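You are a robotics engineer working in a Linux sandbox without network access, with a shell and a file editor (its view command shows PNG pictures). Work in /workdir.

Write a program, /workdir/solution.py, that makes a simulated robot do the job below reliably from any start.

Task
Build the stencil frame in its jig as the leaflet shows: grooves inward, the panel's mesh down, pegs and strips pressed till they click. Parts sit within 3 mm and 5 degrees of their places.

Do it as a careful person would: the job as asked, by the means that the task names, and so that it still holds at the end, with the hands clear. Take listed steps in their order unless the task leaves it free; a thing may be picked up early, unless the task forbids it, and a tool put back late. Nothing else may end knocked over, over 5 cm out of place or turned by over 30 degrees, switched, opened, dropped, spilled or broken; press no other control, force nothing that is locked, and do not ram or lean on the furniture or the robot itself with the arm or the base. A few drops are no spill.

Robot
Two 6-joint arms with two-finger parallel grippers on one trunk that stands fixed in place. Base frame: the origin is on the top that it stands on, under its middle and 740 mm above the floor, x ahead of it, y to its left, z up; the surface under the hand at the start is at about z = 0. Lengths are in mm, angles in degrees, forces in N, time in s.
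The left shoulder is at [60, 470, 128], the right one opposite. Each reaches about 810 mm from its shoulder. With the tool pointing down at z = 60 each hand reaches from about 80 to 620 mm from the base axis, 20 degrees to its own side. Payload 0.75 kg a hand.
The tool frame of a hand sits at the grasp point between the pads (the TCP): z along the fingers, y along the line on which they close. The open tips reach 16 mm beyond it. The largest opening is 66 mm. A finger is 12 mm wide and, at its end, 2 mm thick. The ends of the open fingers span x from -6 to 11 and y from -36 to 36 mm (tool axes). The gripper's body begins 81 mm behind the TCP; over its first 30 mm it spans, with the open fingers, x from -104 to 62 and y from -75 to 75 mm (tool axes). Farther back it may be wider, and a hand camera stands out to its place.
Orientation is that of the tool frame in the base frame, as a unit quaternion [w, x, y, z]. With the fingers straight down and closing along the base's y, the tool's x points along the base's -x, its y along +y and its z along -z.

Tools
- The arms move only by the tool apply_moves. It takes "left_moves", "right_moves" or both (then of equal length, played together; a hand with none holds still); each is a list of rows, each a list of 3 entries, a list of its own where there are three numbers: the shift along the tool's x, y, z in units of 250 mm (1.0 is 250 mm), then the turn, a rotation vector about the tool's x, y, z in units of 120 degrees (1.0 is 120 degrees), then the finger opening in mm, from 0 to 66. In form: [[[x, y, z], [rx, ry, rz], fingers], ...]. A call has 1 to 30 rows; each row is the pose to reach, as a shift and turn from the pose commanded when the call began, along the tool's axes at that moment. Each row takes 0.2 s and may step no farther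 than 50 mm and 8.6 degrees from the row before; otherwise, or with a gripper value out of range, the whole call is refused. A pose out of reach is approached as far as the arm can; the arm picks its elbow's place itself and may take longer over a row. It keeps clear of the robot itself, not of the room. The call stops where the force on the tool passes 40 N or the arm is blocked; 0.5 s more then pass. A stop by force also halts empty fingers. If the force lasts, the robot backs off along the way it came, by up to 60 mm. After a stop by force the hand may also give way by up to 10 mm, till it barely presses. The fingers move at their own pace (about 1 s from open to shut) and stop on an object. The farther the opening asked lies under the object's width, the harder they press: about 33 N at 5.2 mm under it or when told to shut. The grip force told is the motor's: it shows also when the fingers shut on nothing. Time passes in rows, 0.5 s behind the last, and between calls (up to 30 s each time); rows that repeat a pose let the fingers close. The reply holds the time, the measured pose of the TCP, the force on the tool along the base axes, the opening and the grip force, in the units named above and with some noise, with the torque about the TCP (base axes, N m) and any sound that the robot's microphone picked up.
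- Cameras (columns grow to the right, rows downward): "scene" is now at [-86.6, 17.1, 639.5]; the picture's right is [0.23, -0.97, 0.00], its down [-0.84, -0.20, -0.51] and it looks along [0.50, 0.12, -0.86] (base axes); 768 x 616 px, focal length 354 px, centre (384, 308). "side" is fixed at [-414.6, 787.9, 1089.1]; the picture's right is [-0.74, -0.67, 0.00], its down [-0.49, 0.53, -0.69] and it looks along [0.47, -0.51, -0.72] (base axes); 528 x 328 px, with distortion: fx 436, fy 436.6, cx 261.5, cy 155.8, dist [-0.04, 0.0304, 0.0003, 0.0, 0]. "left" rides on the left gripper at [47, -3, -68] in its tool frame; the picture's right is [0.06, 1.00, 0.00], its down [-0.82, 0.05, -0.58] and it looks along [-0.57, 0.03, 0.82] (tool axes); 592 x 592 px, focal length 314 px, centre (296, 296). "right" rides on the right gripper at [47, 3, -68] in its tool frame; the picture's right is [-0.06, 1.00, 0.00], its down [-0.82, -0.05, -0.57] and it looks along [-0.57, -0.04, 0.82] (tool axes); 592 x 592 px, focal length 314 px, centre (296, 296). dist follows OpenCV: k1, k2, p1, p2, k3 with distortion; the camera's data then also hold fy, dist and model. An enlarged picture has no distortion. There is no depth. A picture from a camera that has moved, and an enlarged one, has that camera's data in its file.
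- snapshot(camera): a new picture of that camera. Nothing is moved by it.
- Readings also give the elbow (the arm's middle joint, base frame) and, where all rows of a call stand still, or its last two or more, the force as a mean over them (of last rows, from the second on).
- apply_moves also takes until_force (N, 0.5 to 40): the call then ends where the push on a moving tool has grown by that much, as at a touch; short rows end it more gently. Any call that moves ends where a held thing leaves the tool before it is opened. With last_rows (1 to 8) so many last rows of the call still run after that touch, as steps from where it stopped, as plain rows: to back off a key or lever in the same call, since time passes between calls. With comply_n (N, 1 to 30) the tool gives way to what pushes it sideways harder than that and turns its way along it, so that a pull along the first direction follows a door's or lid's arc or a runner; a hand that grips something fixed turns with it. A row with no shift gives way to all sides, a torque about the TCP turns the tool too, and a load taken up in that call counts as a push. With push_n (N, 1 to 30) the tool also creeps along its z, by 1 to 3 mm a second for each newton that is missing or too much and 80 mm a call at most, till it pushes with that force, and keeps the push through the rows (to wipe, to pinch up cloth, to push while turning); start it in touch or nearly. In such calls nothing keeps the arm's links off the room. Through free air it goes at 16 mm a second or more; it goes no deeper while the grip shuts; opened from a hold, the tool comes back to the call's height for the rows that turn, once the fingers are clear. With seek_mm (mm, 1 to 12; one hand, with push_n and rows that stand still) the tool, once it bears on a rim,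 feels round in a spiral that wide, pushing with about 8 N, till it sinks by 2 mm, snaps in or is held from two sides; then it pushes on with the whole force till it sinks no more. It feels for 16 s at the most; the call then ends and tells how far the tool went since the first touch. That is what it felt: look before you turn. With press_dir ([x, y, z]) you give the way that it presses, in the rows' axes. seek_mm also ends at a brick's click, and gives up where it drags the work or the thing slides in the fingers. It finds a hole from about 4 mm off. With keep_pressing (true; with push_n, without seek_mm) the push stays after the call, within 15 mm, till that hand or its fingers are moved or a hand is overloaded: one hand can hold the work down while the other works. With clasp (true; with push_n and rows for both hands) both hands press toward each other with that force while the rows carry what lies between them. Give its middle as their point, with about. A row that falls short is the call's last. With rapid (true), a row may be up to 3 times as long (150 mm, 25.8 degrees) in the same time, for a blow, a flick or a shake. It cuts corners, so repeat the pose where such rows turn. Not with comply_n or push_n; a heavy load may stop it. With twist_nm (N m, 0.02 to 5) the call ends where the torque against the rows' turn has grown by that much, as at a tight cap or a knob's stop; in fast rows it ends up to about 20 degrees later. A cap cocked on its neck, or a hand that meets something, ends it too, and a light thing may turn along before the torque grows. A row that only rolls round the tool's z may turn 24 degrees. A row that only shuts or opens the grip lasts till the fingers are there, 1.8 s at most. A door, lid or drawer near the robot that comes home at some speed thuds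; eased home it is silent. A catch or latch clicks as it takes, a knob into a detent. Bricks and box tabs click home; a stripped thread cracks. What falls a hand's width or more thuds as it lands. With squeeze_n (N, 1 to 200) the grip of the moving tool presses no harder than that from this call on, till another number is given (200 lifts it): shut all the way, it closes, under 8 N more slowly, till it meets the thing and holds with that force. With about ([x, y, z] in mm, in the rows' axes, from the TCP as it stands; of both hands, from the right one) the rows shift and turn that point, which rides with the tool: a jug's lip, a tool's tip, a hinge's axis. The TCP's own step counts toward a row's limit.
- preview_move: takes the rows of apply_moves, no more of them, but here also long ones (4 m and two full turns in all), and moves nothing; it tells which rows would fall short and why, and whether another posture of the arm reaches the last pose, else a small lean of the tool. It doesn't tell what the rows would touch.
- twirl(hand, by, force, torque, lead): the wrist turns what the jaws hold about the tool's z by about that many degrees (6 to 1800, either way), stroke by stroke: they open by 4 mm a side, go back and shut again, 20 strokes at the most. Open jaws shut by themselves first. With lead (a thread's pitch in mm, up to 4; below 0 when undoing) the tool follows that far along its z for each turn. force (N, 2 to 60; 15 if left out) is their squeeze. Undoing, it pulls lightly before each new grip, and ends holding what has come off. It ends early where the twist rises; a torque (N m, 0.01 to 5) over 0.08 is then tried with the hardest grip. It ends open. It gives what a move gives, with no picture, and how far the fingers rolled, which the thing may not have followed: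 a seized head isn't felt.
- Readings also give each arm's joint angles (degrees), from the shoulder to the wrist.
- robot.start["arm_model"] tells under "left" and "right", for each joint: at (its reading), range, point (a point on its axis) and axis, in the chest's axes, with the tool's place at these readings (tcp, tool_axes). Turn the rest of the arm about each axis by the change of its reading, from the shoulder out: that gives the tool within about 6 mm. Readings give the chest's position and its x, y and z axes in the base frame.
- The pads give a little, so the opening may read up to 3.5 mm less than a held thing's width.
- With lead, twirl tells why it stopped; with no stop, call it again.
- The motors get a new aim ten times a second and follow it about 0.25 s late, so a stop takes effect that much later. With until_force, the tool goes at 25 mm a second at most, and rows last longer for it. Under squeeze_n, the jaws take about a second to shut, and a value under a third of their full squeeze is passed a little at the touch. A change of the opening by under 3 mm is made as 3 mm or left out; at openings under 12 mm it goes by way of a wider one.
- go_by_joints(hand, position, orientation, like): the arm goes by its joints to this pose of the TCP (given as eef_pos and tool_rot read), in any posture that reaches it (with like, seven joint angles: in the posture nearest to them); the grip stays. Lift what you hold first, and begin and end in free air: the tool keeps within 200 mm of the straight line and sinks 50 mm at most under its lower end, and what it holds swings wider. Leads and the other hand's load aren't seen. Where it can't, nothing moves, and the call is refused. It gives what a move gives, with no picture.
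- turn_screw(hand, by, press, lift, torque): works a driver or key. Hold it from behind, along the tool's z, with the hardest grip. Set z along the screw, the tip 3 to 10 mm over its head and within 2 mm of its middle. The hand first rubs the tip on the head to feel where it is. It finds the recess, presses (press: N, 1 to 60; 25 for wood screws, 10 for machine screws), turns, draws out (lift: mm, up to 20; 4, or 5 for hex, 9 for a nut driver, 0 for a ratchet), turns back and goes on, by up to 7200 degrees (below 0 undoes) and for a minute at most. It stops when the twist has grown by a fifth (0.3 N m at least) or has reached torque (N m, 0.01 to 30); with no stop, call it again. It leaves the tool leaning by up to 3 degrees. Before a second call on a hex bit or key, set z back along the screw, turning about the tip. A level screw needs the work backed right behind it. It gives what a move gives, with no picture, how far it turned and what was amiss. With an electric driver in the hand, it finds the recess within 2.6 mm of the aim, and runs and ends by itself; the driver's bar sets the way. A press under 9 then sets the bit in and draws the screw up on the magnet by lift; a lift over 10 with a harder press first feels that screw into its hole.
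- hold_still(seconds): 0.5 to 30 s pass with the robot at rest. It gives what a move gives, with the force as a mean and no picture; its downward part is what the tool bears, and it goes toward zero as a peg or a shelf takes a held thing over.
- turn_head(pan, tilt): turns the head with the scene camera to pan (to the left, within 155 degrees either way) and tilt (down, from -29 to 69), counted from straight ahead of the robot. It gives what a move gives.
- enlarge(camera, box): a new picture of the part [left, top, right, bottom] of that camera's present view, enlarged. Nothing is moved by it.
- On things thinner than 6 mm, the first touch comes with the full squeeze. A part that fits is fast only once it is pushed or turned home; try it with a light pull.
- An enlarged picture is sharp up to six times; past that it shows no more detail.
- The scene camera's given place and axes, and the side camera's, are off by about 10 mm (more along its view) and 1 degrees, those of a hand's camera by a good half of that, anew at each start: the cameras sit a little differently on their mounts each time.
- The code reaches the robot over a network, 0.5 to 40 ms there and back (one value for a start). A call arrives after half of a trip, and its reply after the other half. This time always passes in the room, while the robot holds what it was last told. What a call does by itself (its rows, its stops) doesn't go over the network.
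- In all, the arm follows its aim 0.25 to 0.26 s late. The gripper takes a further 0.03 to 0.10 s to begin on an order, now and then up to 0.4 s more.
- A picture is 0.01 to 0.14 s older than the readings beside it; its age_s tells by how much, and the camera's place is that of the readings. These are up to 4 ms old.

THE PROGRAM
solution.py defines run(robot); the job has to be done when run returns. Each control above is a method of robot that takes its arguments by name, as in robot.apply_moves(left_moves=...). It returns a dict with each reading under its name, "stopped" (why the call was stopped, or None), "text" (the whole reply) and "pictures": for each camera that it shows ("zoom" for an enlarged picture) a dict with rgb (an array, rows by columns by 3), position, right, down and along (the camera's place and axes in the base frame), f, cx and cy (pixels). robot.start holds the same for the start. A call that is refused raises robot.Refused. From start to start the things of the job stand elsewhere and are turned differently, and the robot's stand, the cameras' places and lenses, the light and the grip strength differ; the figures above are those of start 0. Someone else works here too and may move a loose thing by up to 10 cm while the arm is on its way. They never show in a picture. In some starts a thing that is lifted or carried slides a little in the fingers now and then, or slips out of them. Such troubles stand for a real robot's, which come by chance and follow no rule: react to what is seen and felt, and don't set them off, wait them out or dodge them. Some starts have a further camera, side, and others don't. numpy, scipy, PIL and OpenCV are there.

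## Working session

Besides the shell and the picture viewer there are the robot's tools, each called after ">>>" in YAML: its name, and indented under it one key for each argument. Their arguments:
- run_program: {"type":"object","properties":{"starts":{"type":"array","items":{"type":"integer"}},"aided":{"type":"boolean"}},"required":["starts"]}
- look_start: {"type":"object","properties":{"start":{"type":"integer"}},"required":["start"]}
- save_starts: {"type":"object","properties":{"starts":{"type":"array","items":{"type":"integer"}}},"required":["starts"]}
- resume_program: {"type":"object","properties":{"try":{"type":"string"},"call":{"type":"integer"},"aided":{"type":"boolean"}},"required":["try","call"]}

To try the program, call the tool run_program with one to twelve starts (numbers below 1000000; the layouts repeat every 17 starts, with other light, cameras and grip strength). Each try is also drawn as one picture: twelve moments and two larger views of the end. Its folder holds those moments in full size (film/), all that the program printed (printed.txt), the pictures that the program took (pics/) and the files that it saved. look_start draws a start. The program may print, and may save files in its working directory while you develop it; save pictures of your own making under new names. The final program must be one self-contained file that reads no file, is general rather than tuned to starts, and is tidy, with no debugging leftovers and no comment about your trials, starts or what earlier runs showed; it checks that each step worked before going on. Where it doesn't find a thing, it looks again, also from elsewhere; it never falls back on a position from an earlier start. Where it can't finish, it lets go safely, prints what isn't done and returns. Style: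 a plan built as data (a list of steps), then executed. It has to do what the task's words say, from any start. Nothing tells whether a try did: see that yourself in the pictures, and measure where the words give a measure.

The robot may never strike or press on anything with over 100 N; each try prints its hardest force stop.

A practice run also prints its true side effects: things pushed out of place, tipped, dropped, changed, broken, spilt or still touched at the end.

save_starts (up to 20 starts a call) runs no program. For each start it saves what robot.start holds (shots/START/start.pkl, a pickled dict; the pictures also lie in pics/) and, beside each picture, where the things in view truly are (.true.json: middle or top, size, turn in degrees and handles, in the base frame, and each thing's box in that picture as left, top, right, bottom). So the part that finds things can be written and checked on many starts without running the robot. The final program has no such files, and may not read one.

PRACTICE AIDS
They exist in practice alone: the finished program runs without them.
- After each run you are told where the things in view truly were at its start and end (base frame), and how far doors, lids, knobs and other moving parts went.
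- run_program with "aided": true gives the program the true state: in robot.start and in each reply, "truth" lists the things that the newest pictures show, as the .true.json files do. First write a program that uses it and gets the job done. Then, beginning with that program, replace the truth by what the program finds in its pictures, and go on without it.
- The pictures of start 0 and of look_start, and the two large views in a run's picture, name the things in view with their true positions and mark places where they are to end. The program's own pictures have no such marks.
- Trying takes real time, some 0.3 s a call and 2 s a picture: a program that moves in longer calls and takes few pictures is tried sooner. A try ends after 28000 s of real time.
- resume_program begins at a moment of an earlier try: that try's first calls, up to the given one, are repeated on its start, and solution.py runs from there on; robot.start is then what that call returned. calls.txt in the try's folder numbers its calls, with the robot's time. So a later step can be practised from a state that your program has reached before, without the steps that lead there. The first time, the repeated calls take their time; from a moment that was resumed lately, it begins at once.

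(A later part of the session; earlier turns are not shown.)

>>> run_program:
  starts: [211,212,213,214,215,227,236,237]
  aided: true

```text
start 211: the program ran to its end; ended at 1310 s after 773 calls; force stops 0; side effects: none; picture: runs/046_start211/film.png
truly, at the start (base frame, mm): long frame bar middle [199.0, 389.0, 18.0], turned -98.0 degrees; short frame bar middle [448.0, -215.0, 19.0], turned -90.0 degrees; long frame bar middle [299.0, 380.0, 19.0], turned -90.0 degrees; short frame bar middle [583.0, -227.0, 15.0], turned 137.0 degrees; stencil panel middle [457.0, 473.0, 19.0], turned -165.0 degrees; corner peg middle [138.0, -144.0, 9.0], turned -116.0 degrees; corner peg middle [406.0, -364.0, 12.0], turned -89.0 degrees; corner peg middle [261.0, -351.0, 18.0], turned -144.0 degrees; corner peg middle [274.0, -293.0, 18.0], turned -40.0 degrees; locking strip middle [295.0, -155.0, 21.0], turned -90.0 degrees; locking strip middle [325.0, -381.0, 14.0], turned 64.0 degrees; locking strip middle [170.0, -260.0, 8.0], turned -142.0 degrees; locking strip middle [342.0, -275.0, 21.0], turned -90.0 degrees; locking strip middle [389.0, -155.0, 21.0], turned -90.0 degrees; locking strip middle [184.0, -386.0, 9.0], turned -37.0 degrees; frame jig middle [370.0, 80.0, 21.0], turned -90.0 degrees
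truly, at the end (base frame, mm): long frame bar middle [453.0, 79.0, 33.0], turned 90.0 degrees; short frame bar middle [370.0, -34.0, 33.0], turned 0.0 degrees; long frame bar middle [287.0, 79.0, 33.0], turned -90.0 degrees; short frame bar middle [370.0, 193.0, 33.0], turned 180.0 degrees; stencil panel middle [370.0, 80.0, 33.0], turned 90.0 degrees; corner peg middle [453.0, -34.0, 40.0], turned -88.0 degrees; corner peg middle [287.0, -34.0, 40.0], turned 84.0 degrees; corner peg middle [453.0, 192.0, 41.0], turned 116.0 degrees; corner peg middle [288.0, 192.0, 40.0], turned 82.0 degrees; locking strip middle [292.0, 34.0, 44.0], turned 90.0 degrees; locking strip middle [448.0, 34.0, 44.0], turned -90.0 degrees; locking strip middle [448.0, 124.0, 44.0], turned 90.0 degrees; locking strip middle [370.0, -29.0, 44.0], turned 180.0 degrees; locking strip middle [292.0, 124.0, 44.0], turned 90.0 degrees; locking strip middle [370.0, 188.0, 44.0], turned 180.0 degrees
The frame is built.

start 212: the program ran to its end; ended at 1286 s after 724 calls; force stops 0; side effects: none; picture: runs/046_start212/film.png
truly, at the start (base frame, mm): long frame bar middle [210.0, 359.0, 19.0], turned -87.0 degrees; short frame bar middle [471.0, -205.0, 19.0], turned 81.0 degrees; long frame bar middle [299.0, 380.0, 19.0], turned -90.0 degrees; short frame bar middle [554.0, -295.0, 16.0], turned 79.0 degrees; stencil panel middle [450.0, 463.0, 19.0], turned 131.0 degrees; corner peg middle [135.0, -126.0, 9.0], turned -47.0 degrees; corner peg middle [243.0, -394.0, 9.0], turned -33.0 degrees; corner peg middle [150.0, -346.0, 8.0], turned 145.0 degrees; corner peg middle [258.0, -278.0, 18.0], turned -148.0 degrees; locking strip middle [295.0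, -155.0, 21.0], turned -90.0 degrees; locking strip middle [295.0, -353.0, 18.0], turned 71.0 degrees; locking strip middle [184.0, -312.0, 12.0], turned -93.0 degrees; locking strip middle [182.0, -203.0, 8.0], turned 95.0 degrees; locking strip middle [396.0, -376.0, 14.0], turned 116.0 degrees; locking strip middle [389.0, -275.0, 21.0], turned -90.0 degrees; frame jig middle [370.0, 80.0, 21.0], turned -90.0 degrees
truly, at the end (base frame, mm): long frame bar middle [451.0, 81.0, 33.0], turned 90.0 degrees; short frame bar middle [369.0, -32.0, 33.0], turned 0.0 degrees; long frame bar middle [286.0, 81.0, 33.0], turned -90.0 degrees; short frame bar middle [369.0, 194.0, 33.0], turned -180.0 degrees; stencil panel middle [369.0, 80.0, 33.0], turned -90.0 degrees; corner peg middle [286.0, -32.0, 40.0], turned -123.0 degrees; corner peg middle [451.0, 194.0, 40.0], turned 80.0 degrees; corner peg middle [452.0, -32.0, 41.0], turned 8.0 degrees; corner peg middle [286.0, 194.0, 41.0], turned 98.0 degrees; locking strip middle [446.0, 36.0, 44.0], turned 90.0 degrees; locking strip middle [291.0, 36.0, 44.0], turned -90.0 degrees; locking strip middle [446.0, 126.0, 44.0], turned 90.0 degrees; locking strip middle [369.0, 189.0, 44.0], turned -180.0 degrees; locking strip middle [291.0, 126.0, 44.0], turned -90.0 degrees; locking strip middle [369.0, -27.0, 44.0], turned -180.0 degrees
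The frame is built.

start 213: the program ran to its end; ended at 1545 s after 874 calls; force stops 0; side effects: none; picture: runs/046_start213/film.png
truly, at the start (base frame, mm): long frame bar middle [235.0, 380.0, 19.0], turned -90.0 degrees; short frame bar middle [448.0, -215.0, 19.0], turned -90.0 degrees; long frame bar middle [299.0, 380.0, 19.0], turned -90.0 degrees; short frame bar middle [554.0, -246.0, 15.0], turned 98.0 degrees; stencil panel middle [445.0, 440.0, 19.0], turned 97.0 degrees; corner peg middle [226.0, -79.0, 18.0], turned -80.0 degrees; corner peg middle [396.0, -95.0, 18.0], turned -117.0 degrees; corner peg middle [328.0, -352.0, 18.0], turned 44.0 degrees; corner peg middle [229.0, -328.0, 18.0], turned -82.0 degrees; locking strip middle [157.0, -145.0, 9.0], turned 72.0 degrees; locking strip middle [142.0, -242.0, 9.0], turned -138.0 degrees; locking strip middle [148.0, -350.0, 9.0], turned 153.0 degrees; locking strip middle [307.0, -201.0, 17.0], turned 7.0 degrees; locking strip middle [399.0, -209.0, 20.0], turned -98.0 degrees; locking strip middle [252.0, -389.0, 8.0], turned -146.0 degrees; frame jig middle [370.0, 80.0, 21.0], turned -90.0 degrees
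truly, at the end (base frame, mm): long frame bar middle [452.0, 80.0, 33.0], turned 90.0 degrees; short frame bar middle [369.0, -33.0, 33.0], turned 0.0 degrees; long frame bar middle [286.0, 81.0, 33.0], turned -90.0 degrees; short frame bar middle [369.0, 193.0, 33.0], turned 180.0 degrees; stencil panel middle [369.0, 79.0, 33.0], turned -91.0 degrees; corner peg middle [286.0, -32.0, 40.0], turned -162.0 degrees; corner peg middle [453.0, 193.0, 40.0], turned 104.0 degrees; corner peg middle [452.0, -33.0, 40.0], turned -115.0 degrees; corner peg middle [286.0, 194.0, 40.0], turned 99.0 degrees; locking strip middle [291.0, 36.0, 44.0], turned 90.0 degrees; locking strip middle [369.0, -28.0, 44.0], turned 180.0 degrees; locking strip middle [369.0, 188.0, 44.0], turned -1.0 degrees; locking strip middle [291.0, 126.0, 44.0], turned -90.0 degrees; locking strip middle [447.0, 125.0, 44.0], turned -90.0 degrees; locking strip middle [447.0, 35.0, 44.0], turned -90.0 degrees
seat strip 4: a strip will not go in
The frame is built.

start 214: the program ran to its end; ended at 1161 s after 664 calls; force stops 0; side effects: none; picture: runs/046_start214/film.png
truly, at the start (base frame, mm): long frame bar middle [235.0, 380.0, 19.0], turned -90.0 degrees; short frame bar middle [448.0, -215.0, 19.0], turned -90.0 degrees; long frame bar middle [299.0, 380.0, 19.0], turned -90.0 degrees; short frame bar middle [609.0, -255.0, 10.0], turned -78.0 degrees; stencil panel middle [457.0, 463.0, 19.0], turned 96.0 degrees; corner peg middle [183.0, -71.0, 8.0], turned -153.0 degrees; corner peg middle [309.0, -323.0, 18.0], turned -96.0 degrees; corner peg middle [246.0, -376.0, 8.0], turned 126.0 degrees; corner peg middle [275.0, -235.0, 18.0], turned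 128.0 degrees; locking strip middle [174.0, -120.0, 9.0], turned -159.0 degrees; locking strip middle [154.0, -213.0, 9.0], turned 134.0 degrees; locking strip middle [342.0, -155.0, 21.0], turned -90.0 degrees; locking strip middle [180.0, -355.0, 9.0], turned -43.0 degrees; locking strip middle [389.0, -155.0, 21.0], turned -90.0 degrees; locking strip middle [499.0, -320.0, 18.0], turned 76.0 degrees; frame jig middle [370.0, 80.0, 21.0], turned -90.0 degrees
truly, at the end (base frame, mm): long frame bar middle [452.0, 81.0, 33.0], turned 90.0 degrees; short frame bar middle [369.0, -33.0, 33.0], turned 0.0 degrees; long frame bar middle [287.0, 81.0, 33.0], turned -90.0 degrees; short frame bar middle [369.0, 194.0, 33.0], turned -180.0 degrees; stencil panel middle [370.0, 80.0, 33.0], turned -90.0 degrees; corner peg middle [287.0, -32.0, 40.0], turned -102.0 degrees; corner peg middle [452.0, -32.0, 41.0], turned -79.0 degrees; corner peg middle [452.0, 194.0, 41.0], turned 98.0 degrees; corner peg middle [286.0, 194.0, 40.0], turned 86.0 degrees; locking strip middle [369.0, -28.0, 44.0], turned 180.0 degrees; locking strip middle [292.0, 126.0, 44.0], turned 90.0 degrees; locking strip middle [447.0, 126.0, 44.0], turned -90.0 degrees; locking strip middle [369.0, 189.0, 44.0], turned 180.0 degrees; locking strip middle [447.0, 36.0, 44.0], turned 90.0 degrees; locking strip middle [292.0, 36.0, 44.0], turned -90.0 degrees
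seat long bar 1: a long bar is no longer where it was
The frame is built.

start 215: the program ran to its end; ended at 1277 s after 741 calls; force stops 0; side effects: none; picture: runs/046_start215/film.png
truly, at the start (base frame, mm): long frame bar middle [222.0, 404.0, 19.0], turned -90.0 degrees; short frame bar middle [448.0, -215.0, 19.0], turned -90.0 degrees; long frame bar middle [299.0, 380.0, 19.0], turned -90.0 degrees; short frame bar middle [510.0, -215.0, 19.0], turned -90.0 degrees; stencil panel middle [490.0, 461.0, 19.0], turned 152.0 degrees; corner peg middle [175.0, -105.0, 9.0], turned -3.0 degrees; corner peg middle [190.0, -340.0, 9.0], turned 105.0 degrees; corner peg middle [178.0, -282.0, 9.0], turned 173.0 degrees; corner peg middle [226.0, -381.0, 8.0], turned -46.0 degrees; locking strip middle [149.0, -114.0, 9.0], turned -58.0 degrees; locking strip middle [341.0, -216.0, 18.0], turned -180.0 degrees; locking strip middle [315.0, -103.0, 17.0], turned 8.0 degrees; locking strip middle [289.0, -389.0, 9.0], turned 146.0 degrees; locking strip middle [580.0, -182.0, 9.0], turned 126.0 degrees; locking strip middle [396.0, -347.0, 18.0], turned 89.0 degrees; frame jig middle [370.0, 80.0, 21.0], turned -90.0 degrees
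truly, at the end (base frame, mm): long frame bar middle [453.0, 81.0, 33.0], turned 90.0 degrees; short frame bar middle [371.0, 194.0, 33.0], turned -180.0 degrees; long frame bar middle [287.0, 80.0, 33.0], turned -90.0 degrees; short frame bar middle [370.0, -33.0, 33.0], turned 0.0 degrees; stencil panel middle [371.0, 81.0, 33.0], turned 90.0 degrees; corner peg middle [288.0, 193.0, 40.0], turned -71.0 degrees; corner peg middle [453.0, -32.0, 40.0], turned -87.0 degrees; corner peg middle [454.0, 194.0, 41.0], turned -91.0 degrees; corner peg middle [287.0, -33.0, 40.0], turned -144.0 degrees; locking strip middle [292.0, 35.0, 44.0], turned 90.0 degrees; locking strip middle [448.0, 36.0, 44.0], turned -90.0 degrees; locking strip middle [449.0, 126.0, 44.0], turned -90.0 degrees; locking strip middle [293.0, 125.0, 44.0], turned 90.0 degrees; locking strip middle [371.0, 189.0, 44.0], turned -180.0 degrees; locking strip middle [370.0, -28.0, 44.0], turned 0.0 degrees
seat short bar 1: a short bar is no longer where it was
The frame is built.

start 227: the program ran to its end; ended at 1255 s after 689 calls; force stops 0; side effects: none; picture: runs/046_start227/film.png
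truly, at the start (base frame, mm): long frame bar middle [102.0, 177.0, 10.0], turned -99.0 degrees; short frame bar middle [448.0, -415.0, 19.0], turned -90.0 degrees; long frame bar middle [299.0, 245.0, 19.0], turned 102.0 degrees; short frame bar middle [581.0, -426.0, 15.0], turned 140.0 degrees; stencil panel middle [503.0, 212.0, 19.0], turned -90.0 degrees; corner peg middle [144.0, -265.0, 8.0], turned -25.0 degrees; corner peg middle [210.0, -424.0, 18.0], turned 169.0 degrees; corner peg middle [326.0, -306.0, 18.0], turned -51.0 degrees; corner peg middle [194.0, -494.0, 15.0], turned -67.0 degrees; locking strip middle [138.0, -350.0, 9.0], turned -33.0 degrees; locking strip middle [200.0, -588.0, 9.0], turned -1.0 degrees; locking strip middle [275.0, -495.0, 17.0], turned -78.0 degrees; locking strip middle [275.0, -376.0, 17.0], turned -97.0 degrees; locking strip middle [389.0, -355.0, 21.0], turned -90.0 degrees; locking strip middle [327.0, -529.0, 17.0], turned 93.0 degrees; frame parts board middle [370.0, -120.0, 12.0], turned -90.0 degrees
truly, at the end (base frame, mm): long frame bar middle [453.0, -120.0, 33.0], turned 90.0 degrees; short frame bar middle [370.0, -233.0, 33.0], turned 0.0 degrees; long frame bar middle [286.0, -119.0, 33.0], turned -90.0 degrees; short frame bar middle [369.0, -7.0, 33.0], turned 180.0 degrees; stencil panel middle [369.0, -120.0, 33.0], turned -90.0 degrees; corner peg middle [287.0, -232.0, 41.0], turned 125.0 degrees; corner peg middle [452.0, -7.0, 40.0], turned -98.0 degrees; corner peg middle [286.0, -6.0, 40.0], turned -159.0 degrees; corner peg middle [454.0, -233.0, 40.0], turned -154.0 degrees; locking strip middle [447.0, -75.0, 44.0], turned 91.0 degrees; locking strip middle [292.0, -164.0,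 44.0], turned 90.0 degrees; locking strip middle [369.0, -12.0, 44.0], turned 180.0 degrees; locking strip middle [291.0, -74.0, 44.0], turned -90.0 degrees; locking strip middle [448.0, -165.0, 44.0], turned 90.0 degrees; locking strip middle [370.0, -228.0, 44.0], turned 180.0 degrees
seat peg 4: a peg cannot be brought to its place
The frame is built.

start 236: the program ran to its end; ended at 1297 s after 773 calls; force stops 0; side effects: none; picture: runs/046_start236/film.png
truly, at the start (base frame, mm): long frame bar middle [174.0, 241.0, 16.0], turned -71.0 degrees; short frame bar middle [448.0, -415.0, 19.0], turned -90.0 degrees; long frame bar middle [299.0, 180.0, 19.0], turned -90.0 degrees; short frame bar middle [510.0, -415.0, 19.0], turned -90.0 degrees; stencil panel middle [487.0, 229.0, 19.0], turned 47.0 degrees; corner peg middle [142.0, -291.0, 9.0], turned 134.0 degrees; corner peg middle [551.0, -399.0, 9.0], turned 4.0 degrees; corner peg middle [374.0, -415.0, 18.0], turned -86.0 degrees; corner peg middle [267.0, -523.0, 18.0], turned -178.0 degrees; locking strip middle [295.0, -355.0, 21.0], turned -90.0 degrees; locking strip middle [373.0, -558.0, 18.0], turned -155.0 degrees; locking strip middle [576.0, -459.0, 9.0], turned -2.0 degrees; locking strip middle [248.0, -595.0, 8.0], turned -78.0 degrees; locking strip middle [376.0, -320.0, 20.0], turned 62.0 degrees; locking strip middle [368.0, -476.0, 17.0], turned 87.0 degrees; frame jig middle [370.0, -120.0, 21.0], turned -90.0 degrees
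truly, at the end (base frame, mm): long frame bar middle [453.0, -120.0, 33.0], turned 90.0 degrees; short frame bar middle [370.0, -234.0, 33.0], turned 0.0 degrees; long frame bar middle [287.0, -121.0, 33.0], turned -90.0 degrees; short frame bar middle [369.0, -7.0, 33.0], turned -179.0 degrees; stencil panel middle [370.0, -121.0, 33.0], turned 90.0 degrees; corner peg middle [287.0, -234.0, 40.0], turned 138.0 degrees; corner peg middle [454.0, -233.0, 41.0], turned 102.0 degrees; corner peg middle [287.0, -8.0, 40.0], turned -139.0 degrees; corner peg middle [453.0, -7.0, 40.0], turned -26.0 degrees; locking strip middle [448.0, -165.0, 44.0], turned 90.0 degrees; locking strip middle [292.0, -76.0, 44.0], turned -90.0 degrees; locking strip middle [292.0, -166.0, 44.0], turned 90.0 degrees; locking strip middle [448.0, -75.0, 44.0], turned 90.0 degrees; locking strip middle [370.0, -229.0, 44.0], turned 0.0 degrees; locking strip middle [369.0, -12.0, 44.0], turned -180.0 degrees
The frame is built.

start 237: the program ran to its end; ended at 1296 s after 747 calls; force stops 0; side effects: none; picture: runs/046_start237/film.png
truly, at the start (base frame, mm): long frame bar middle [141.0, 209.0, 16.0], turned -24.0 degrees; short frame bar middle [448.0, -415.0, 19.0], turned -90.0 degrees; long frame bar middle [299.0, 180.0, 19.0], turned -90.0 degrees; short frame bar middle [516.0, -462.0, 19.0], turned -86.0 degrees; stencil panel middle [468.0, 251.0, 19.0], turned 30.0 degrees; corner peg middle [211.0, -296.0, 18.0], turned -13.0 degrees; corner peg middle [368.0, -472.0, 18.0], turned 175.0 degrees; corner peg middle [187.0, -338.0, 9.0], turned -84.0 degrees; corner peg middle [277.0, -454.0, 18.0], turned 175.0 degrees; locking strip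 middle [295.0, -355.0, 21.0], turned -90.0 degrees; locking strip middle [308.0, -520.0, 17.0], turned -3.0 degrees; locking strip middle [307.0, -591.0, 8.0], turned 36.0 degrees; locking strip middle [426.0, -558.0, 18.0], turned 152.0 degrees; locking strip middle [357.0, -413.0, 21.0], turned -151.0 degrees; locking strip middle [594.0, -398.0, 9.0], turned 81.0 degrees; frame jig middle [370.0, -120.0, 21.0], turned -90.0 degrees
truly, at the end (base frame, mm): long frame bar middle [287.0, -119.0, 33.0], turned -90.0 degrees; short frame bar middle [370.0, -232.0, 33.0], turned 0.0 degrees; long frame bar middle [452.0, -119.0, 33.0], turned 90.0 degrees; short frame bar middle [369.0, -6.0, 33.0], turned -180.0 degrees; stencil panel middle [369.0, -120.0, 33.0], turned 90.0 degrees; corner peg middle [287.0, -6.0, 40.0], turned 82.0 degrees; corner peg middle [287.0, -232.0, 40.0], turned -51.0 degrees; corner peg middle [452.0, -6.0, 41.0], turned -125.0 degrees; corner peg middle [453.0, -232.0, 40.0], turned -100.0 degrees; locking strip middle [448.0, -164.0, 44.0], turned -89.0 degrees; locking strip middle [370.0, -227.0, 44.0], turned 0.0 degrees; locking strip middle [369.0, -11.0, 44.0], turned -180.0 degrees; locking strip middle [292.0, -164.0, 44.0], turned -90.0 degrees; locking strip middle [447.0, -74.0, 44.0], turned 90.0 degrees; locking strip middle [292.0, -74.0, 44.0], turned 90.0 degrees
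seat peg 4: a peg cannot be brought to its place
The frame is built.
```

```bash
cd /workdir && python3 dev/final.py | head -20 && cmp solution.py /tmp/final_046.py; wc solution.py; diff -rq src /tmp/src_046
```

```text
2884 lines; longest 148
unused local panel_guesses {'bodies'}
unused local slot_guesses {'bodies'}
unused local stick_guesses {'bodies'}
undefined set()
  2884  19365 151045 solution.py
```

>>> run_program:
  starts: [238,239,240,241,242,243,244,245]

```text
start 238: the program ran to its end; ended at 1262 s after 731 calls; force stops 0; side effects: none; picture: runs/047_start238/film.png
truly, at the start (base frame, mm): long frame bar middle [233.0, 467.0, 19.0], turned 97.0 degrees; short frame bar middle [448.0, -215.0, 19.0], turned -90.0 degrees; long frame bar middle [299.0, 380.0, 19.0], turned -90.0 degrees; short frame bar middle [510.0, -215.0, 19.0], turned -90.0 degrees; stencil panel middle [501.0, 436.0, 19.0], turned -39.0 degrees; corner peg middle [153.0, -102.0, 9.0], turned 139.0 degrees; corner peg middle [142.0, -178.0, 9.0], turned -147.0 degrees; corner peg middle [243.0, -349.0, 18.0], turned 122.0 degrees; corner peg middle [295.0, -289.0, 25.0], turned -106.0 degrees; locking strip middle [295.0, -155.0, 21.0], turned -90.0 degrees; locking strip middle [348.0, -357.0, 18.0], turned 144.0 degrees; locking strip middle [342.0, -155.0, 21.0], turned -90.0 degrees; locking strip middle [593.0, -218.0, 9.0], turned -170.0 degrees; locking strip middle [166.0, -326.0, 9.0], turned 2.0 degrees; locking strip middle [389.0, -275.0, 21.0], turned -90.0 degrees; frame jig middle [370.0, 80.0, 21.0], turned -90.0 degrees
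truly, at the end (base frame, mm): long frame bar middle [452.0, 81.0, 33.0], turned 90.0 degrees; short frame bar middle [369.0, -33.0, 33.0], turned 0.0 degrees; long frame bar middle [286.0, 81.0, 33.0], turned -90.0 degrees; short frame bar middle [368.0, 194.0, 33.0], turned 180.0 degrees; stencil panel middle [370.0, 81.0, 33.0], turned 90.0 degrees; corner peg middle [452.0, 194.0, 41.0], turned 84.0 degrees; corner peg middle [286.0, 194.0, 41.0], turned 107.0 degrees; corner peg middle [286.0, -32.0, 41.0], turned -143.0 degrees; corner peg middle [453.0, -32.0, 41.0], turned -99.0 degrees; locking strip middle [369.0, -28.0, 44.0], turned 0.0 degrees; locking strip middle [291.0, 126.0, 44.0], turned 90.0 degrees; locking strip middle [447.0, 36.0, 44.0], turned 90.0 degrees; locking strip middle [368.0, 189.0, 44.0], turned 0.0 degrees; locking strip middle [447.0, 126.0, 44.0], turned -90.0 degrees; locking strip middle [291.0, 36.0, 44.0], turned 90.0 degrees
seat peg 3: the peg has slipped in the fingers
The frame is built.

start 239: the program ran to its end; ended at 1291 s after 739 calls; force stops 0; side effects: none; picture: runs/047_start239/film.png
truly, at the start (base frame, mm): long frame bar middle [239.0, 458.0, 19.0], turned -85.0 degrees; short frame bar middle [448.0, -215.0, 19.0], turned -90.0 degrees; long frame bar middle [299.0, 380.0, 19.0], turned -90.0 degrees; short frame bar middle [581.0, -224.0, 15.0], turned 22.0 degrees; stencil panel middle [518.0, 430.0, 19.0], turned 80.0 degrees; corner peg middle [269.0, -129.0, 18.0], turned -43.0 degrees; corner peg middle [192.0, -283.0, 9.0], turned 162.0 degrees; corner peg middle [363.0, -300.0, 18.0], turned -23.0 degrees; corner peg middle [166.0, -363.0, 9.0], turned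 -22.0 degrees; locking strip middle [134.0, -151.0, 9.0], turned -11.0 degrees; locking strip middle [295.0, -275.0, 21.0], turned -90.0 degrees; locking strip middle [365.0, -125.0, 18.0], turned -86.0 degrees; locking strip middle [305.0, -390.0, 8.0], turned 124.0 degrees; locking strip middle [392.0, -370.0, 15.0], turned 46.0 degrees; locking strip middle [168.0, -251.0, 9.0], turned -89.0 degrees; frame jig middle [370.0, 80.0, 21.0], turned -90.0 degrees
truly, at the end (base frame, mm): long frame bar middle [453.0, 80.0, 33.0], turned 90.0 degrees; short frame bar middle [370.0, -33.0, 33.0], turned 0.0 degrees; long frame bar middle [287.0, 80.0, 33.0], turned -90.0 degrees; short frame bar middle [370.0, 193.0, 33.0], turned 180.0 degrees; stencil panel middle [370.0, 79.0, 33.0], turned 90.0 degrees; corner peg middle [286.0, -33.0, 41.0], turned -143.0 degrees; corner peg middle [287.0, 193.0, 41.0], turned -172.0 degrees; corner peg middle [452.0, 193.0, 41.0], turned 100.0 degrees; corner peg middle [453.0, -33.0, 40.0], turned -34.0 degrees; locking strip middle [370.0, 188.0, 44.0], turned 180.0 degrees; locking strip middle [370.0, -28.0, 44.0], turned 0.0 degrees; locking strip middle [292.0, 125.0, 44.0], turned 90.0 degrees; locking strip middle [447.0, 125.0, 44.0], turned 90.0 degrees; locking strip middle [448.0, 35.0, 44.0], turned -90.0 degrees; locking strip middle [292.0, 35.0, 44.0], turned 90.0 degrees
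The frame is built.

start 240: the program ran to its end; ended at 1276 s after 764 calls; force stops 0; side effects: none; picture: runs/047_start240/film.png
truly, at the start (base frame, mm): long frame bar middle [235.0, 380.0, 19.0], turned -90.0 degrees; short frame bar middle [448.0, -215.0, 19.0], turned -90.0 degrees; long frame bar middle [299.0, 380.0, 19.0], turned -90.0 degrees; short frame bar middle [598.0, -252.0, 10.0], turned -123.0 degrees; stencil panel middle [440.0, 380.0, 19.0], turned -90.0 degrees; corner peg middle [210.0, -134.0, 18.0], turned -85.0 degrees; corner peg middle [205.0, -340.0, 18.0], turned 59.0 degrees; corner peg middle [393.0, -101.0, 18.0], turned -49.0 degrees; corner peg middle [262.0, -234.0, 18.0], turned -77.0 degrees; locking strip middle [159.0, -167.0, 9.0], turned -62.0 degrees; locking strip middle [293.0, -391.0, 9.0], turned 7.0 degrees; locking strip middle [342.0, -155.0, 21.0], turned -90.0 degrees; locking strip middle [366.0, -228.0, 17.0], turned 7.0 degrees; locking strip middle [170.0, -252.0, 9.0], turned 130.0 degrees; locking strip middle [432.0, -396.0, 9.0], turned 12.0 degrees; frame jig middle [370.0, 80.0, 21.0], turned -90.0 degrees
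truly, at the end (base frame, mm): long frame bar middle [454.0, 80.0, 33.0], turned 90.0 degrees; short frame bar middle [371.0, -33.0, 33.0], turned 0.0 degrees; long frame bar middle [287.0, 80.0, 33.0], turned -90.0 degrees; short frame bar middle [371.0, 193.0, 33.0], turned -180.0 degrees; stencil panel middle [371.0, 79.0, 33.0], turned -90.0 degrees; corner peg middle [287.0, 193.0, 41.0], turned 82.0 degrees; corner peg middle [454.0, -33.0, 40.0], turned -96.0 degrees; corner peg middle [454.0, 193.0, 41.0], turned 94.0 degrees; corner peg middle [287.0, -33.0, 40.0], turned -126.0 degrees; locking strip middle [449.0, 35.0, 44.0], turned -90.0 degrees; locking strip middle [292.0, 125.0, 44.0], turned -90.0 degrees; locking strip middle [292.0, 35.0, 44.0], turned -90.0 degrees; locking strip middle [371.0, 188.0, 44.0], turned 1.0 degrees; locking strip middle [371.0, -28.0, 44.0], turned -180.0 degrees; locking strip middle [449.0, 125.0, 44.0], turned 90.0 degrees
The frame is built.

start 241: the program ran to its end; ended at 1310 s after 795 calls; force stops 0; side effects: none; picture: runs/047_start241/film.png
truly, at the start (base frame, mm): long frame bar middle [135.0, 291.0, 16.0], turned -160.0 degrees; short frame bar middle [448.0, -265.0, 19.0], turned -90.0 degrees; long frame bar middle [299.0, 330.0, 19.0], turned -90.0 degrees; short frame bar middle [510.0, -265.0, 19.0], turned -90.0 degrees; stencil panel middle [476.0, 333.0, 19.0], turned -3.0 degrees; corner peg middle [202.0, -110.0, 12.0], turned -167.0 degrees; corner peg middle [469.0, -398.0, 18.0], turned 150.0 degrees; corner peg middle [271.0, -450.0, 9.0], turned -92.0 degrees; corner peg middle [237.0, -427.0, 15.0], turned -13.0 degrees; locking strip middle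 [295.0, -205.0, 21.0], turned -90.0 degrees; locking strip middle [341.0, -442.0, 8.0], turned 133.0 degrees; locking strip middle [158.0, -235.0, 9.0], turned 25.0 degrees; locking strip middle [342.0, -325.0, 21.0], turned -90.0 degrees; locking strip middle [576.0, -248.0, 9.0], turned 91.0 degrees; locking strip middle [158.0, -358.0, 9.0], turned 9.0 degrees; frame jig middle [370.0, 30.0, 21.0], turned -90.0 degrees
truly, at the end (base frame, mm): long frame bar middle [453.0, 31.0, 33.0], turned 90.0 degrees; short frame bar middle [370.0, -83.0, 33.0], turned 0.0 degrees; long frame bar middle [286.0, 31.0, 33.0], turned -90.0 degrees; short frame bar middle [369.0, 144.0, 33.0], turned 180.0 degrees; stencil panel middle [370.0, 30.0, 33.0], turned 90.0 degrees; corner peg middle [287.0, -82.0, 40.0], turned 54.0 degrees; corner peg middle [452.0, 144.0, 40.0], turned 79.0 degrees; corner peg middle [453.0, -82.0, 40.0], turned -107.0 degrees; corner peg middle [286.0, 144.0, 41.0], turned 71.0 degrees; locking strip middle [448.0, -14.0, 44.0], turned 90.0 degrees; locking strip middle [369.0, 139.0, 44.0], turned 179.0 degrees; locking strip middle [292.0, -14.0, 44.0], turned -90.0 degrees; locking strip middle [370.0, -78.0, 44.0], turned 0.0 degrees; locking strip middle [291.0, 76.0, 44.0], turned 90.0 degrees; locking strip middle [447.0, 76.0, 44.0], turned -90.0 degrees
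The frame is built.

start 242: the program ran to its end; ended at 1379 s after 835 calls; force stops 0; side effects: none; picture: runs/047_start242/film.png
truly, at the start (base frame, mm): long frame bar middle [230.0, 356.0, 19.0], turned -91.0 degrees; short frame bar middle [448.0, -265.0, 19.0], turned -90.0 degrees; long frame bar middle [299.0, 330.0, 19.0], turned -90.0 degrees; short frame bar middle [585.0, -229.0, 15.0], turned 12.0 degrees; stencil panel middle [495.0, 328.0, 19.0], turned 178.0 degrees; corner peg middle [159.0, -152.0, 9.0], turned -86.0 degrees; corner peg middle [236.0, -427.0, 9.0], turned -11.0 degrees; corner peg middle [195.0, -228.0, 15.0], turned 71.0 degrees; corner peg middle [164.0, -325.0, 15.0], turned -129.0 degrees; locking strip middle [295.0, -205.0, 21.0], turned -90.0 degrees; locking strip middle [313.0, -385.0, 17.0], turned -95.0 degrees; locking strip middle [523.0, -355.0, 18.0], turned -28.0 degrees; locking strip middle [182.0, -398.0, 9.0], turned 124.0 degrees; locking strip middle [389.0, -205.0, 21.0], turned -90.0 degrees; locking strip middle [313.0, -297.0, 21.0], turned -56.0 degrees
truly, at the end (base frame, mm): long frame bar middle [453.0, 29.0, 33.0], turned 90.0 degrees; short frame bar middle [369.0, -84.0, 33.0], turned 0.0 degrees; long frame bar middle [287.0, 30.0, 33.0], turned -90.0 degrees; short frame bar middle [370.0, 143.0, 33.0], turned 180.0 degrees; stencil panel middle [369.0, 30.0, 33.0], turned -90.0 degrees; corner peg middle [452.0, 142.0, 40.0], turned 93.0 degrees; corner peg middle [286.0, -83.0, 41.0], turned -71.0 degrees; corner peg middle [287.0, 143.0, 40.0], turned -71.0 degrees; corner peg middle [453.0, -84.0, 41.0], turned -147.0 degrees; locking strip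 middle [291.0, -15.0, 44.0], turned 89.0 degrees; locking strip middle [447.0, 74.0, 44.0], turned -90.0 degrees; locking strip middle [292.0, 75.0, 44.0], turned -91.0 degrees; locking strip middle [370.0, 138.0, 44.0], turned -1.0 degrees; locking strip middle [369.0, -79.0, 44.0], turned 0.0 degrees; locking strip middle [448.0, -16.0, 44.0], turned 90.0 degrees
seat peg 3: a bar seems to have been pushed out of its place
The frame is built.

start 243: the program ran to its end; ended at 1387 s after 871 calls; force stops 0; side effects: none; picture: runs/047_start243/film.png
truly, at the start (base frame, mm): long frame bar middle [213.0, 467.0, 19.0], turned -88.0 degrees; short frame bar middle [448.0, -115.0, 19.0], turned -90.0 degrees; long frame bar middle [299.0, 480.0, 19.0], turned -90.0 degrees; short frame bar middle [561.0, -187.0, 10.0], turned -90.0 degrees; stencil panel middle [492.0, 511.0, 19.0], turned 161.0 degrees; corner peg middle [164.0, 13.0, 9.0], turned 167.0 degrees; corner peg middle [382.0, -235.0, 18.0], turned -40.0 degrees; corner peg middle [395.0, -115.0, 18.0], turned 83.0 degrees; corner peg middle [160.0, -237.0, 8.0], turned 64.0 degrees; locking strip middle [295.0, -55.0, 21.0], turned -90.0 degrees; locking strip middle [168.0, -102.0, 9.0], turned -31.0 degrees; locking strip middle [342.0, -55.0, 21.0], turned -90.0 degrees; locking strip middle [342.0, -175.0, 21.0], turned -90.0 degrees; locking strip middle [389.0, -55.0, 21.0], turned -90.0 degrees; locking strip middle [281.0, -249.0, 18.0], turned -133.0 degrees; frame jig middle [370.0, 180.0, 21.0], turned -90.0 degrees
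truly, at the end (base frame, mm): long frame bar middle [288.0, 181.0, 33.0], turned -90.0 degrees; short frame bar middle [370.0, 68.0, 33.0], turned 0.0 degrees; long frame bar middle [453.0, 181.0, 33.0], turned 90.0 degrees; short frame bar middle [371.0, 294.0, 33.0], turned 180.0 degrees; stencil panel middle [370.0, 180.0, 33.0], turned 90.0 degrees; corner peg middle [454.0, 294.0, 40.0], turned 89.0 degrees; corner peg middle [287.0, 68.0, 40.0], turned -141.0 degrees; corner peg middle [288.0, 294.0, 41.0], turned 102.0 degrees; corner peg middle [452.0, 68.0, 40.0], turned -79.0 degrees; locking strip middle [448.0, 226.0, 44.0], turned -91.0 degrees; locking strip middle [371.0, 289.0, 44.0], turned 0.0 degrees; locking strip middle [448.0, 136.0, 44.0], turned -90.0 degrees; locking strip middle [370.0, 73.0, 44.0], turned 0.0 degrees; locking strip middle [292.0, 136.0, 44.0], turned -91.0 degrees; locking strip middle [293.0, 226.0, 44.0], turned 89.0 degrees
seat long bar 1: a long bar is no longer where it was
seat short bar 2: the fingers missed a short bar
seat strip 5: the strip has slipped in the fingers
The frame is built.

start 244: the program ran to its end; ended at 1454 s after 887 calls; force stops 0; side effects: none; picture: runs/047_start244/film.png
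truly, at the start (base frame, mm): long frame bar middle [102.0, 177.0, 10.0], turned -99.0 degrees; short frame bar middle [448.0, -415.0, 19.0], turned -90.0 degrees; long frame bar middle [299.0, 245.0, 19.0], turned 102.0 degrees; short frame bar middle [581.0, -426.0, 15.0], turned 140.0 degrees; stencil panel middle [503.0, 212.0, 19.0], turned -90.0 degrees; corner peg middle [144.0, -265.0, 8.0], turned -25.0 degrees; corner peg middle [210.0, -424.0, 18.0], turned 169.0 degrees; corner peg middle [326.0, -306.0, 18.0], turned -51.0 degrees; corner peg middle [193.0, -494.0, 15.0], turned -67.0 degrees; locking strip middle [138.0, -350.0, 9.0], turned -33.0 degrees; locking strip middle [200.0, -588.0, 9.0], turned -1.0 degrees; locking strip middle [275.0, -495.0, 17.0], turned -78.0 degrees; locking strip middle [275.0, -377.0, 17.0], turned -97.0 degrees; locking strip middle [389.0, -355.0, 21.0], turned -90.0 degrees; locking strip middle [327.0, -529.0, 17.0], turned 93.0 degrees; frame jig middle [370.0, -120.0, 21.0], turned -90.0 degrees
truly, at the end (base frame, mm): long frame bar middle [453.0, -120.0, 33.0], turned 90.0 degrees; short frame bar middle [370.0, -234.0, 33.0], turned 0.0 degrees; long frame bar middle [287.0, -121.0, 33.0], turned -90.0 degrees; short frame bar middle [370.0, -7.0, 33.0], turned -180.0 degrees; stencil panel middle [371.0, -119.0, 33.0], turned -90.0 degrees; corner peg middle [453.0, -233.0, 41.0], turned -104.0 degrees; corner peg middle [453.0, -7.0, 40.0], turned -54.0 degrees; corner peg middle [287.0, -8.0, 40.0], turned -158.0 degrees; corner peg middle [287.0, -234.0, 41.0], turned 80.0 degrees; locking strip middle [370.0, -229.0, 44.0], turned 0.0 degrees; locking strip middle [292.0, -166.0, 44.0], turned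 -90.0 degrees; locking strip middle [370.0, -12.0, 44.0], turned 180.0 degrees; locking strip middle [448.0, -75.0, 44.0], turned 90.0 degrees; locking strip middle [448.0, -165.0, 44.0], turned -90.0 degrees; locking strip middle [292.0, -76.0, 44.0], turned 90.0 degrees
seat long bar 2: the long bar has slipped in the fingers
The frame is built.

start 245: the program ran to its end; ended at 1208 s after 713 calls; force stops 0; side effects: none; picture: runs/047_start245/film.png
truly, at the start (base frame, mm): long frame bar middle [199.0, 389.0, 18.0], turned -98.0 degrees; short frame bar middle [448.0, -215.0, 19.0], turned -90.0 degrees; long frame bar middle [299.0, 380.0, 19.0], turned -90.0 degrees; short frame bar middle [582.0, -228.0, 15.0], turned 137.0 degrees; stencil panel middle [457.0, 473.0, 19.0], turned -165.0 degrees; corner peg middle [138.0, -144.0, 9.0], turned -116.0 degrees; corner peg middle [406.0, -364.0, 12.0], turned -89.0 degrees; corner peg middle [260.0, -351.0, 18.0], turned -144.0 degrees; corner peg middle [273.0, -293.0, 18.0], turned -40.0 degrees; locking strip middle [295.0, -155.0, 21.0], turned -90.0 degrees; locking strip middle [324.0, -381.0, 14.0], turned 64.0 degrees; locking strip middle [170.0, -260.0, 8.0], turned -142.0 degrees; locking strip middle [342.0, -275.0, 21.0], turned -90.0 degrees; locking strip middle [389.0, -155.0, 21.0], turned -90.0 degrees; locking strip middle [184.0, -386.0, 9.0], turned -37.0 degrees; frame jig middle [370.0, 80.0, 21.0], turned -90.0 degrees
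truly, at the end (base frame, mm): long frame bar middle [453.0, 80.0, 33.0], turned 90.0 degrees; short frame bar middle [371.0, -33.0, 33.0], turned 0.0 degrees; long frame bar middle [287.0, 79.0, 33.0], turned -90.0 degrees; short frame bar middle [370.0, 193.0, 33.0], turned -180.0 degrees; stencil panel middle [371.0, 80.0, 33.0], turned 90.0 degrees; corner peg middle [287.0, 192.0, 40.0], turned 88.0 degrees; corner peg middle [453.0, 193.0, 40.0], turned 97.0 degrees; corner peg middle [453.0, -33.0, 40.0], turned -82.0 degrees; corner peg middle [287.0, -34.0, 40.0], turned -128.0 degrees; locking strip middle [448.0, 35.0, 44.0], turned -90.0 degrees; locking strip middle [292.0, 34.0, 44.0], turned -90.0 degrees; locking strip middle [448.0, 125.0, 44.0], turned 90.0 degrees; locking strip middle [370.0, -28.0, 44.0], turned -180.0 degrees; locking strip middle [292.0, 124.0, 44.0], turned 90.0 degrees; locking strip middle [370.0, 188.0, 44.0], turned -180.0 degrees
The frame is built.
```

```bash
cd /workdir && python3 dev/judge.py 047 | head -40; cat dev/judge.py | head -60
```

```text
047_start238 jig [-0.08 -0.38  0.01] board [-0.05 -0.09  0.01] in jig mean [-0.11 -0.61] worst 0.8 | on the table worst 1.2
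047_start239 jig [-0.05 -0.12 -0.  ] board [ 0.04 -0.03  0.01] in jig mean [ 0.17 -0.37] worst 1.1 | on the table worst 1.1
047_start240 jig [-0.18 -0.17 -0.01] board [-0.04 -0.08  0.01] in jig mean [-0.03  0.9 ] worst 1.2 | on the table worst 1.0
047_start241 jig [ 0.07 -0.1   0.01] board [ 0.09 -0.06 -0.  ] in jig mean [-0.72 -0.46] worst 1.0 | on the table worst 1.0
047_start242 jig [ 0.04 -0.22 -0.01] board [ 0.   -0.09  0.01] in jig mean [ 0.7  -0.19] worst 1.3 | on the table worst 1.6
047_start243 jig [-0.23  0.48 -0.28] board [ 0.08  0.2  -0.04] in jig mean [-0.92  0.16] worst 1.4 | on the table worst 1.6
047_start244 jig [-0.08 -0.36  0.02] board [-0.07 -0.07  0.01] in jig mean [0.37 0.49] worst 1.3 | on the table worst 1.0
047_start245 jig [-0.16 -0.08 -0.01] board [-0.02  0.03 -0.01] in jig mean [0.46 0.2 ] worst 1.2 | on the table worst 1.0
"""judge.py PREFIX: from the first and last head pictures of a try: how far jig and board slid, and how the frame lies in the jig."""
import sys; sys.path.insert(0,'/workdir/dev')
from load import *
import load
load.say=lambda *a:None; load.show=lambda *a:''
class C:
    def __init__(s):
        s.parts=[]
        for k in KIT:
            for i,p in enumerate(PLACES[k]):
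                q=Part(k,p); q.place=i; s.parts.append(q)
    def seated(s): return s.parts
for d in sorted(sum([glob.glob(f'/workdir/runs/{p}*') for p in sys.argv[1:]],[])):
    fs=sorted(glob.glob(d+'/pics/*_zoom.png'),key=lambda f:int(os.path.basename(f).split('_')[0]))
    ns=[int(os.path.basename(f).split('_')[0]) for f in fs]; k=next(i for i in range(1,30) if ns[i]!=ns[0]+i)
    a,b=stitched([loadpic(f) for f in fs[:k]]),stitched([loadpic(f) for f in fs[-k:]])
    base,cam=find_station(a); tint=colour_cast([View(a,cam)])
    head=fit_camera(View(a,cam,tint=tint),STATION,[],1.5)[0]
    c=C(); out=[]
    for pic,others in ((a,[]),(b,[p.body for p in c.parts])):
        r=[]
        for marks,rest in ((STATION[:2],STATION[2:]),(STATION[2:],STATION[:2])):
            v=View(pic,head,tint=tint)
            for reach in (10,3,1.5): v.camera,_,tr=fit_camera(v,marks,rest+others,reach,(30,30,.01,.01,.01,4))
            r.append(head@inverse(v.camera))
        out.append(r)
    jig=out[1][0]@inverse(out[0][0]); board=out[1][1]@inverse(out[0][1])
    gauge_frame(c,View(b,inverse(jig)@head,tint=tint))
    offs=np.array([(p.pose-PLACES[p.kind][p.place])[:2,3] for p in c.parts])
    absolute=np.array([(jig@p.pose-PLACES[p.kind][p.place])[:2,3] for p in c.parts])
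    print(d.split('/')[-1],'jig',gap(ORIGIN,jig)[[0,1,5]],'board',gap(ORIGIN,board)[[0,1,5]],'in jig mean',offs.mean(0),'worst %.1f'%norm(offs,axis=1).max(),'| on the table worst %.1f'%norm(absolute,axis=1).max())
```

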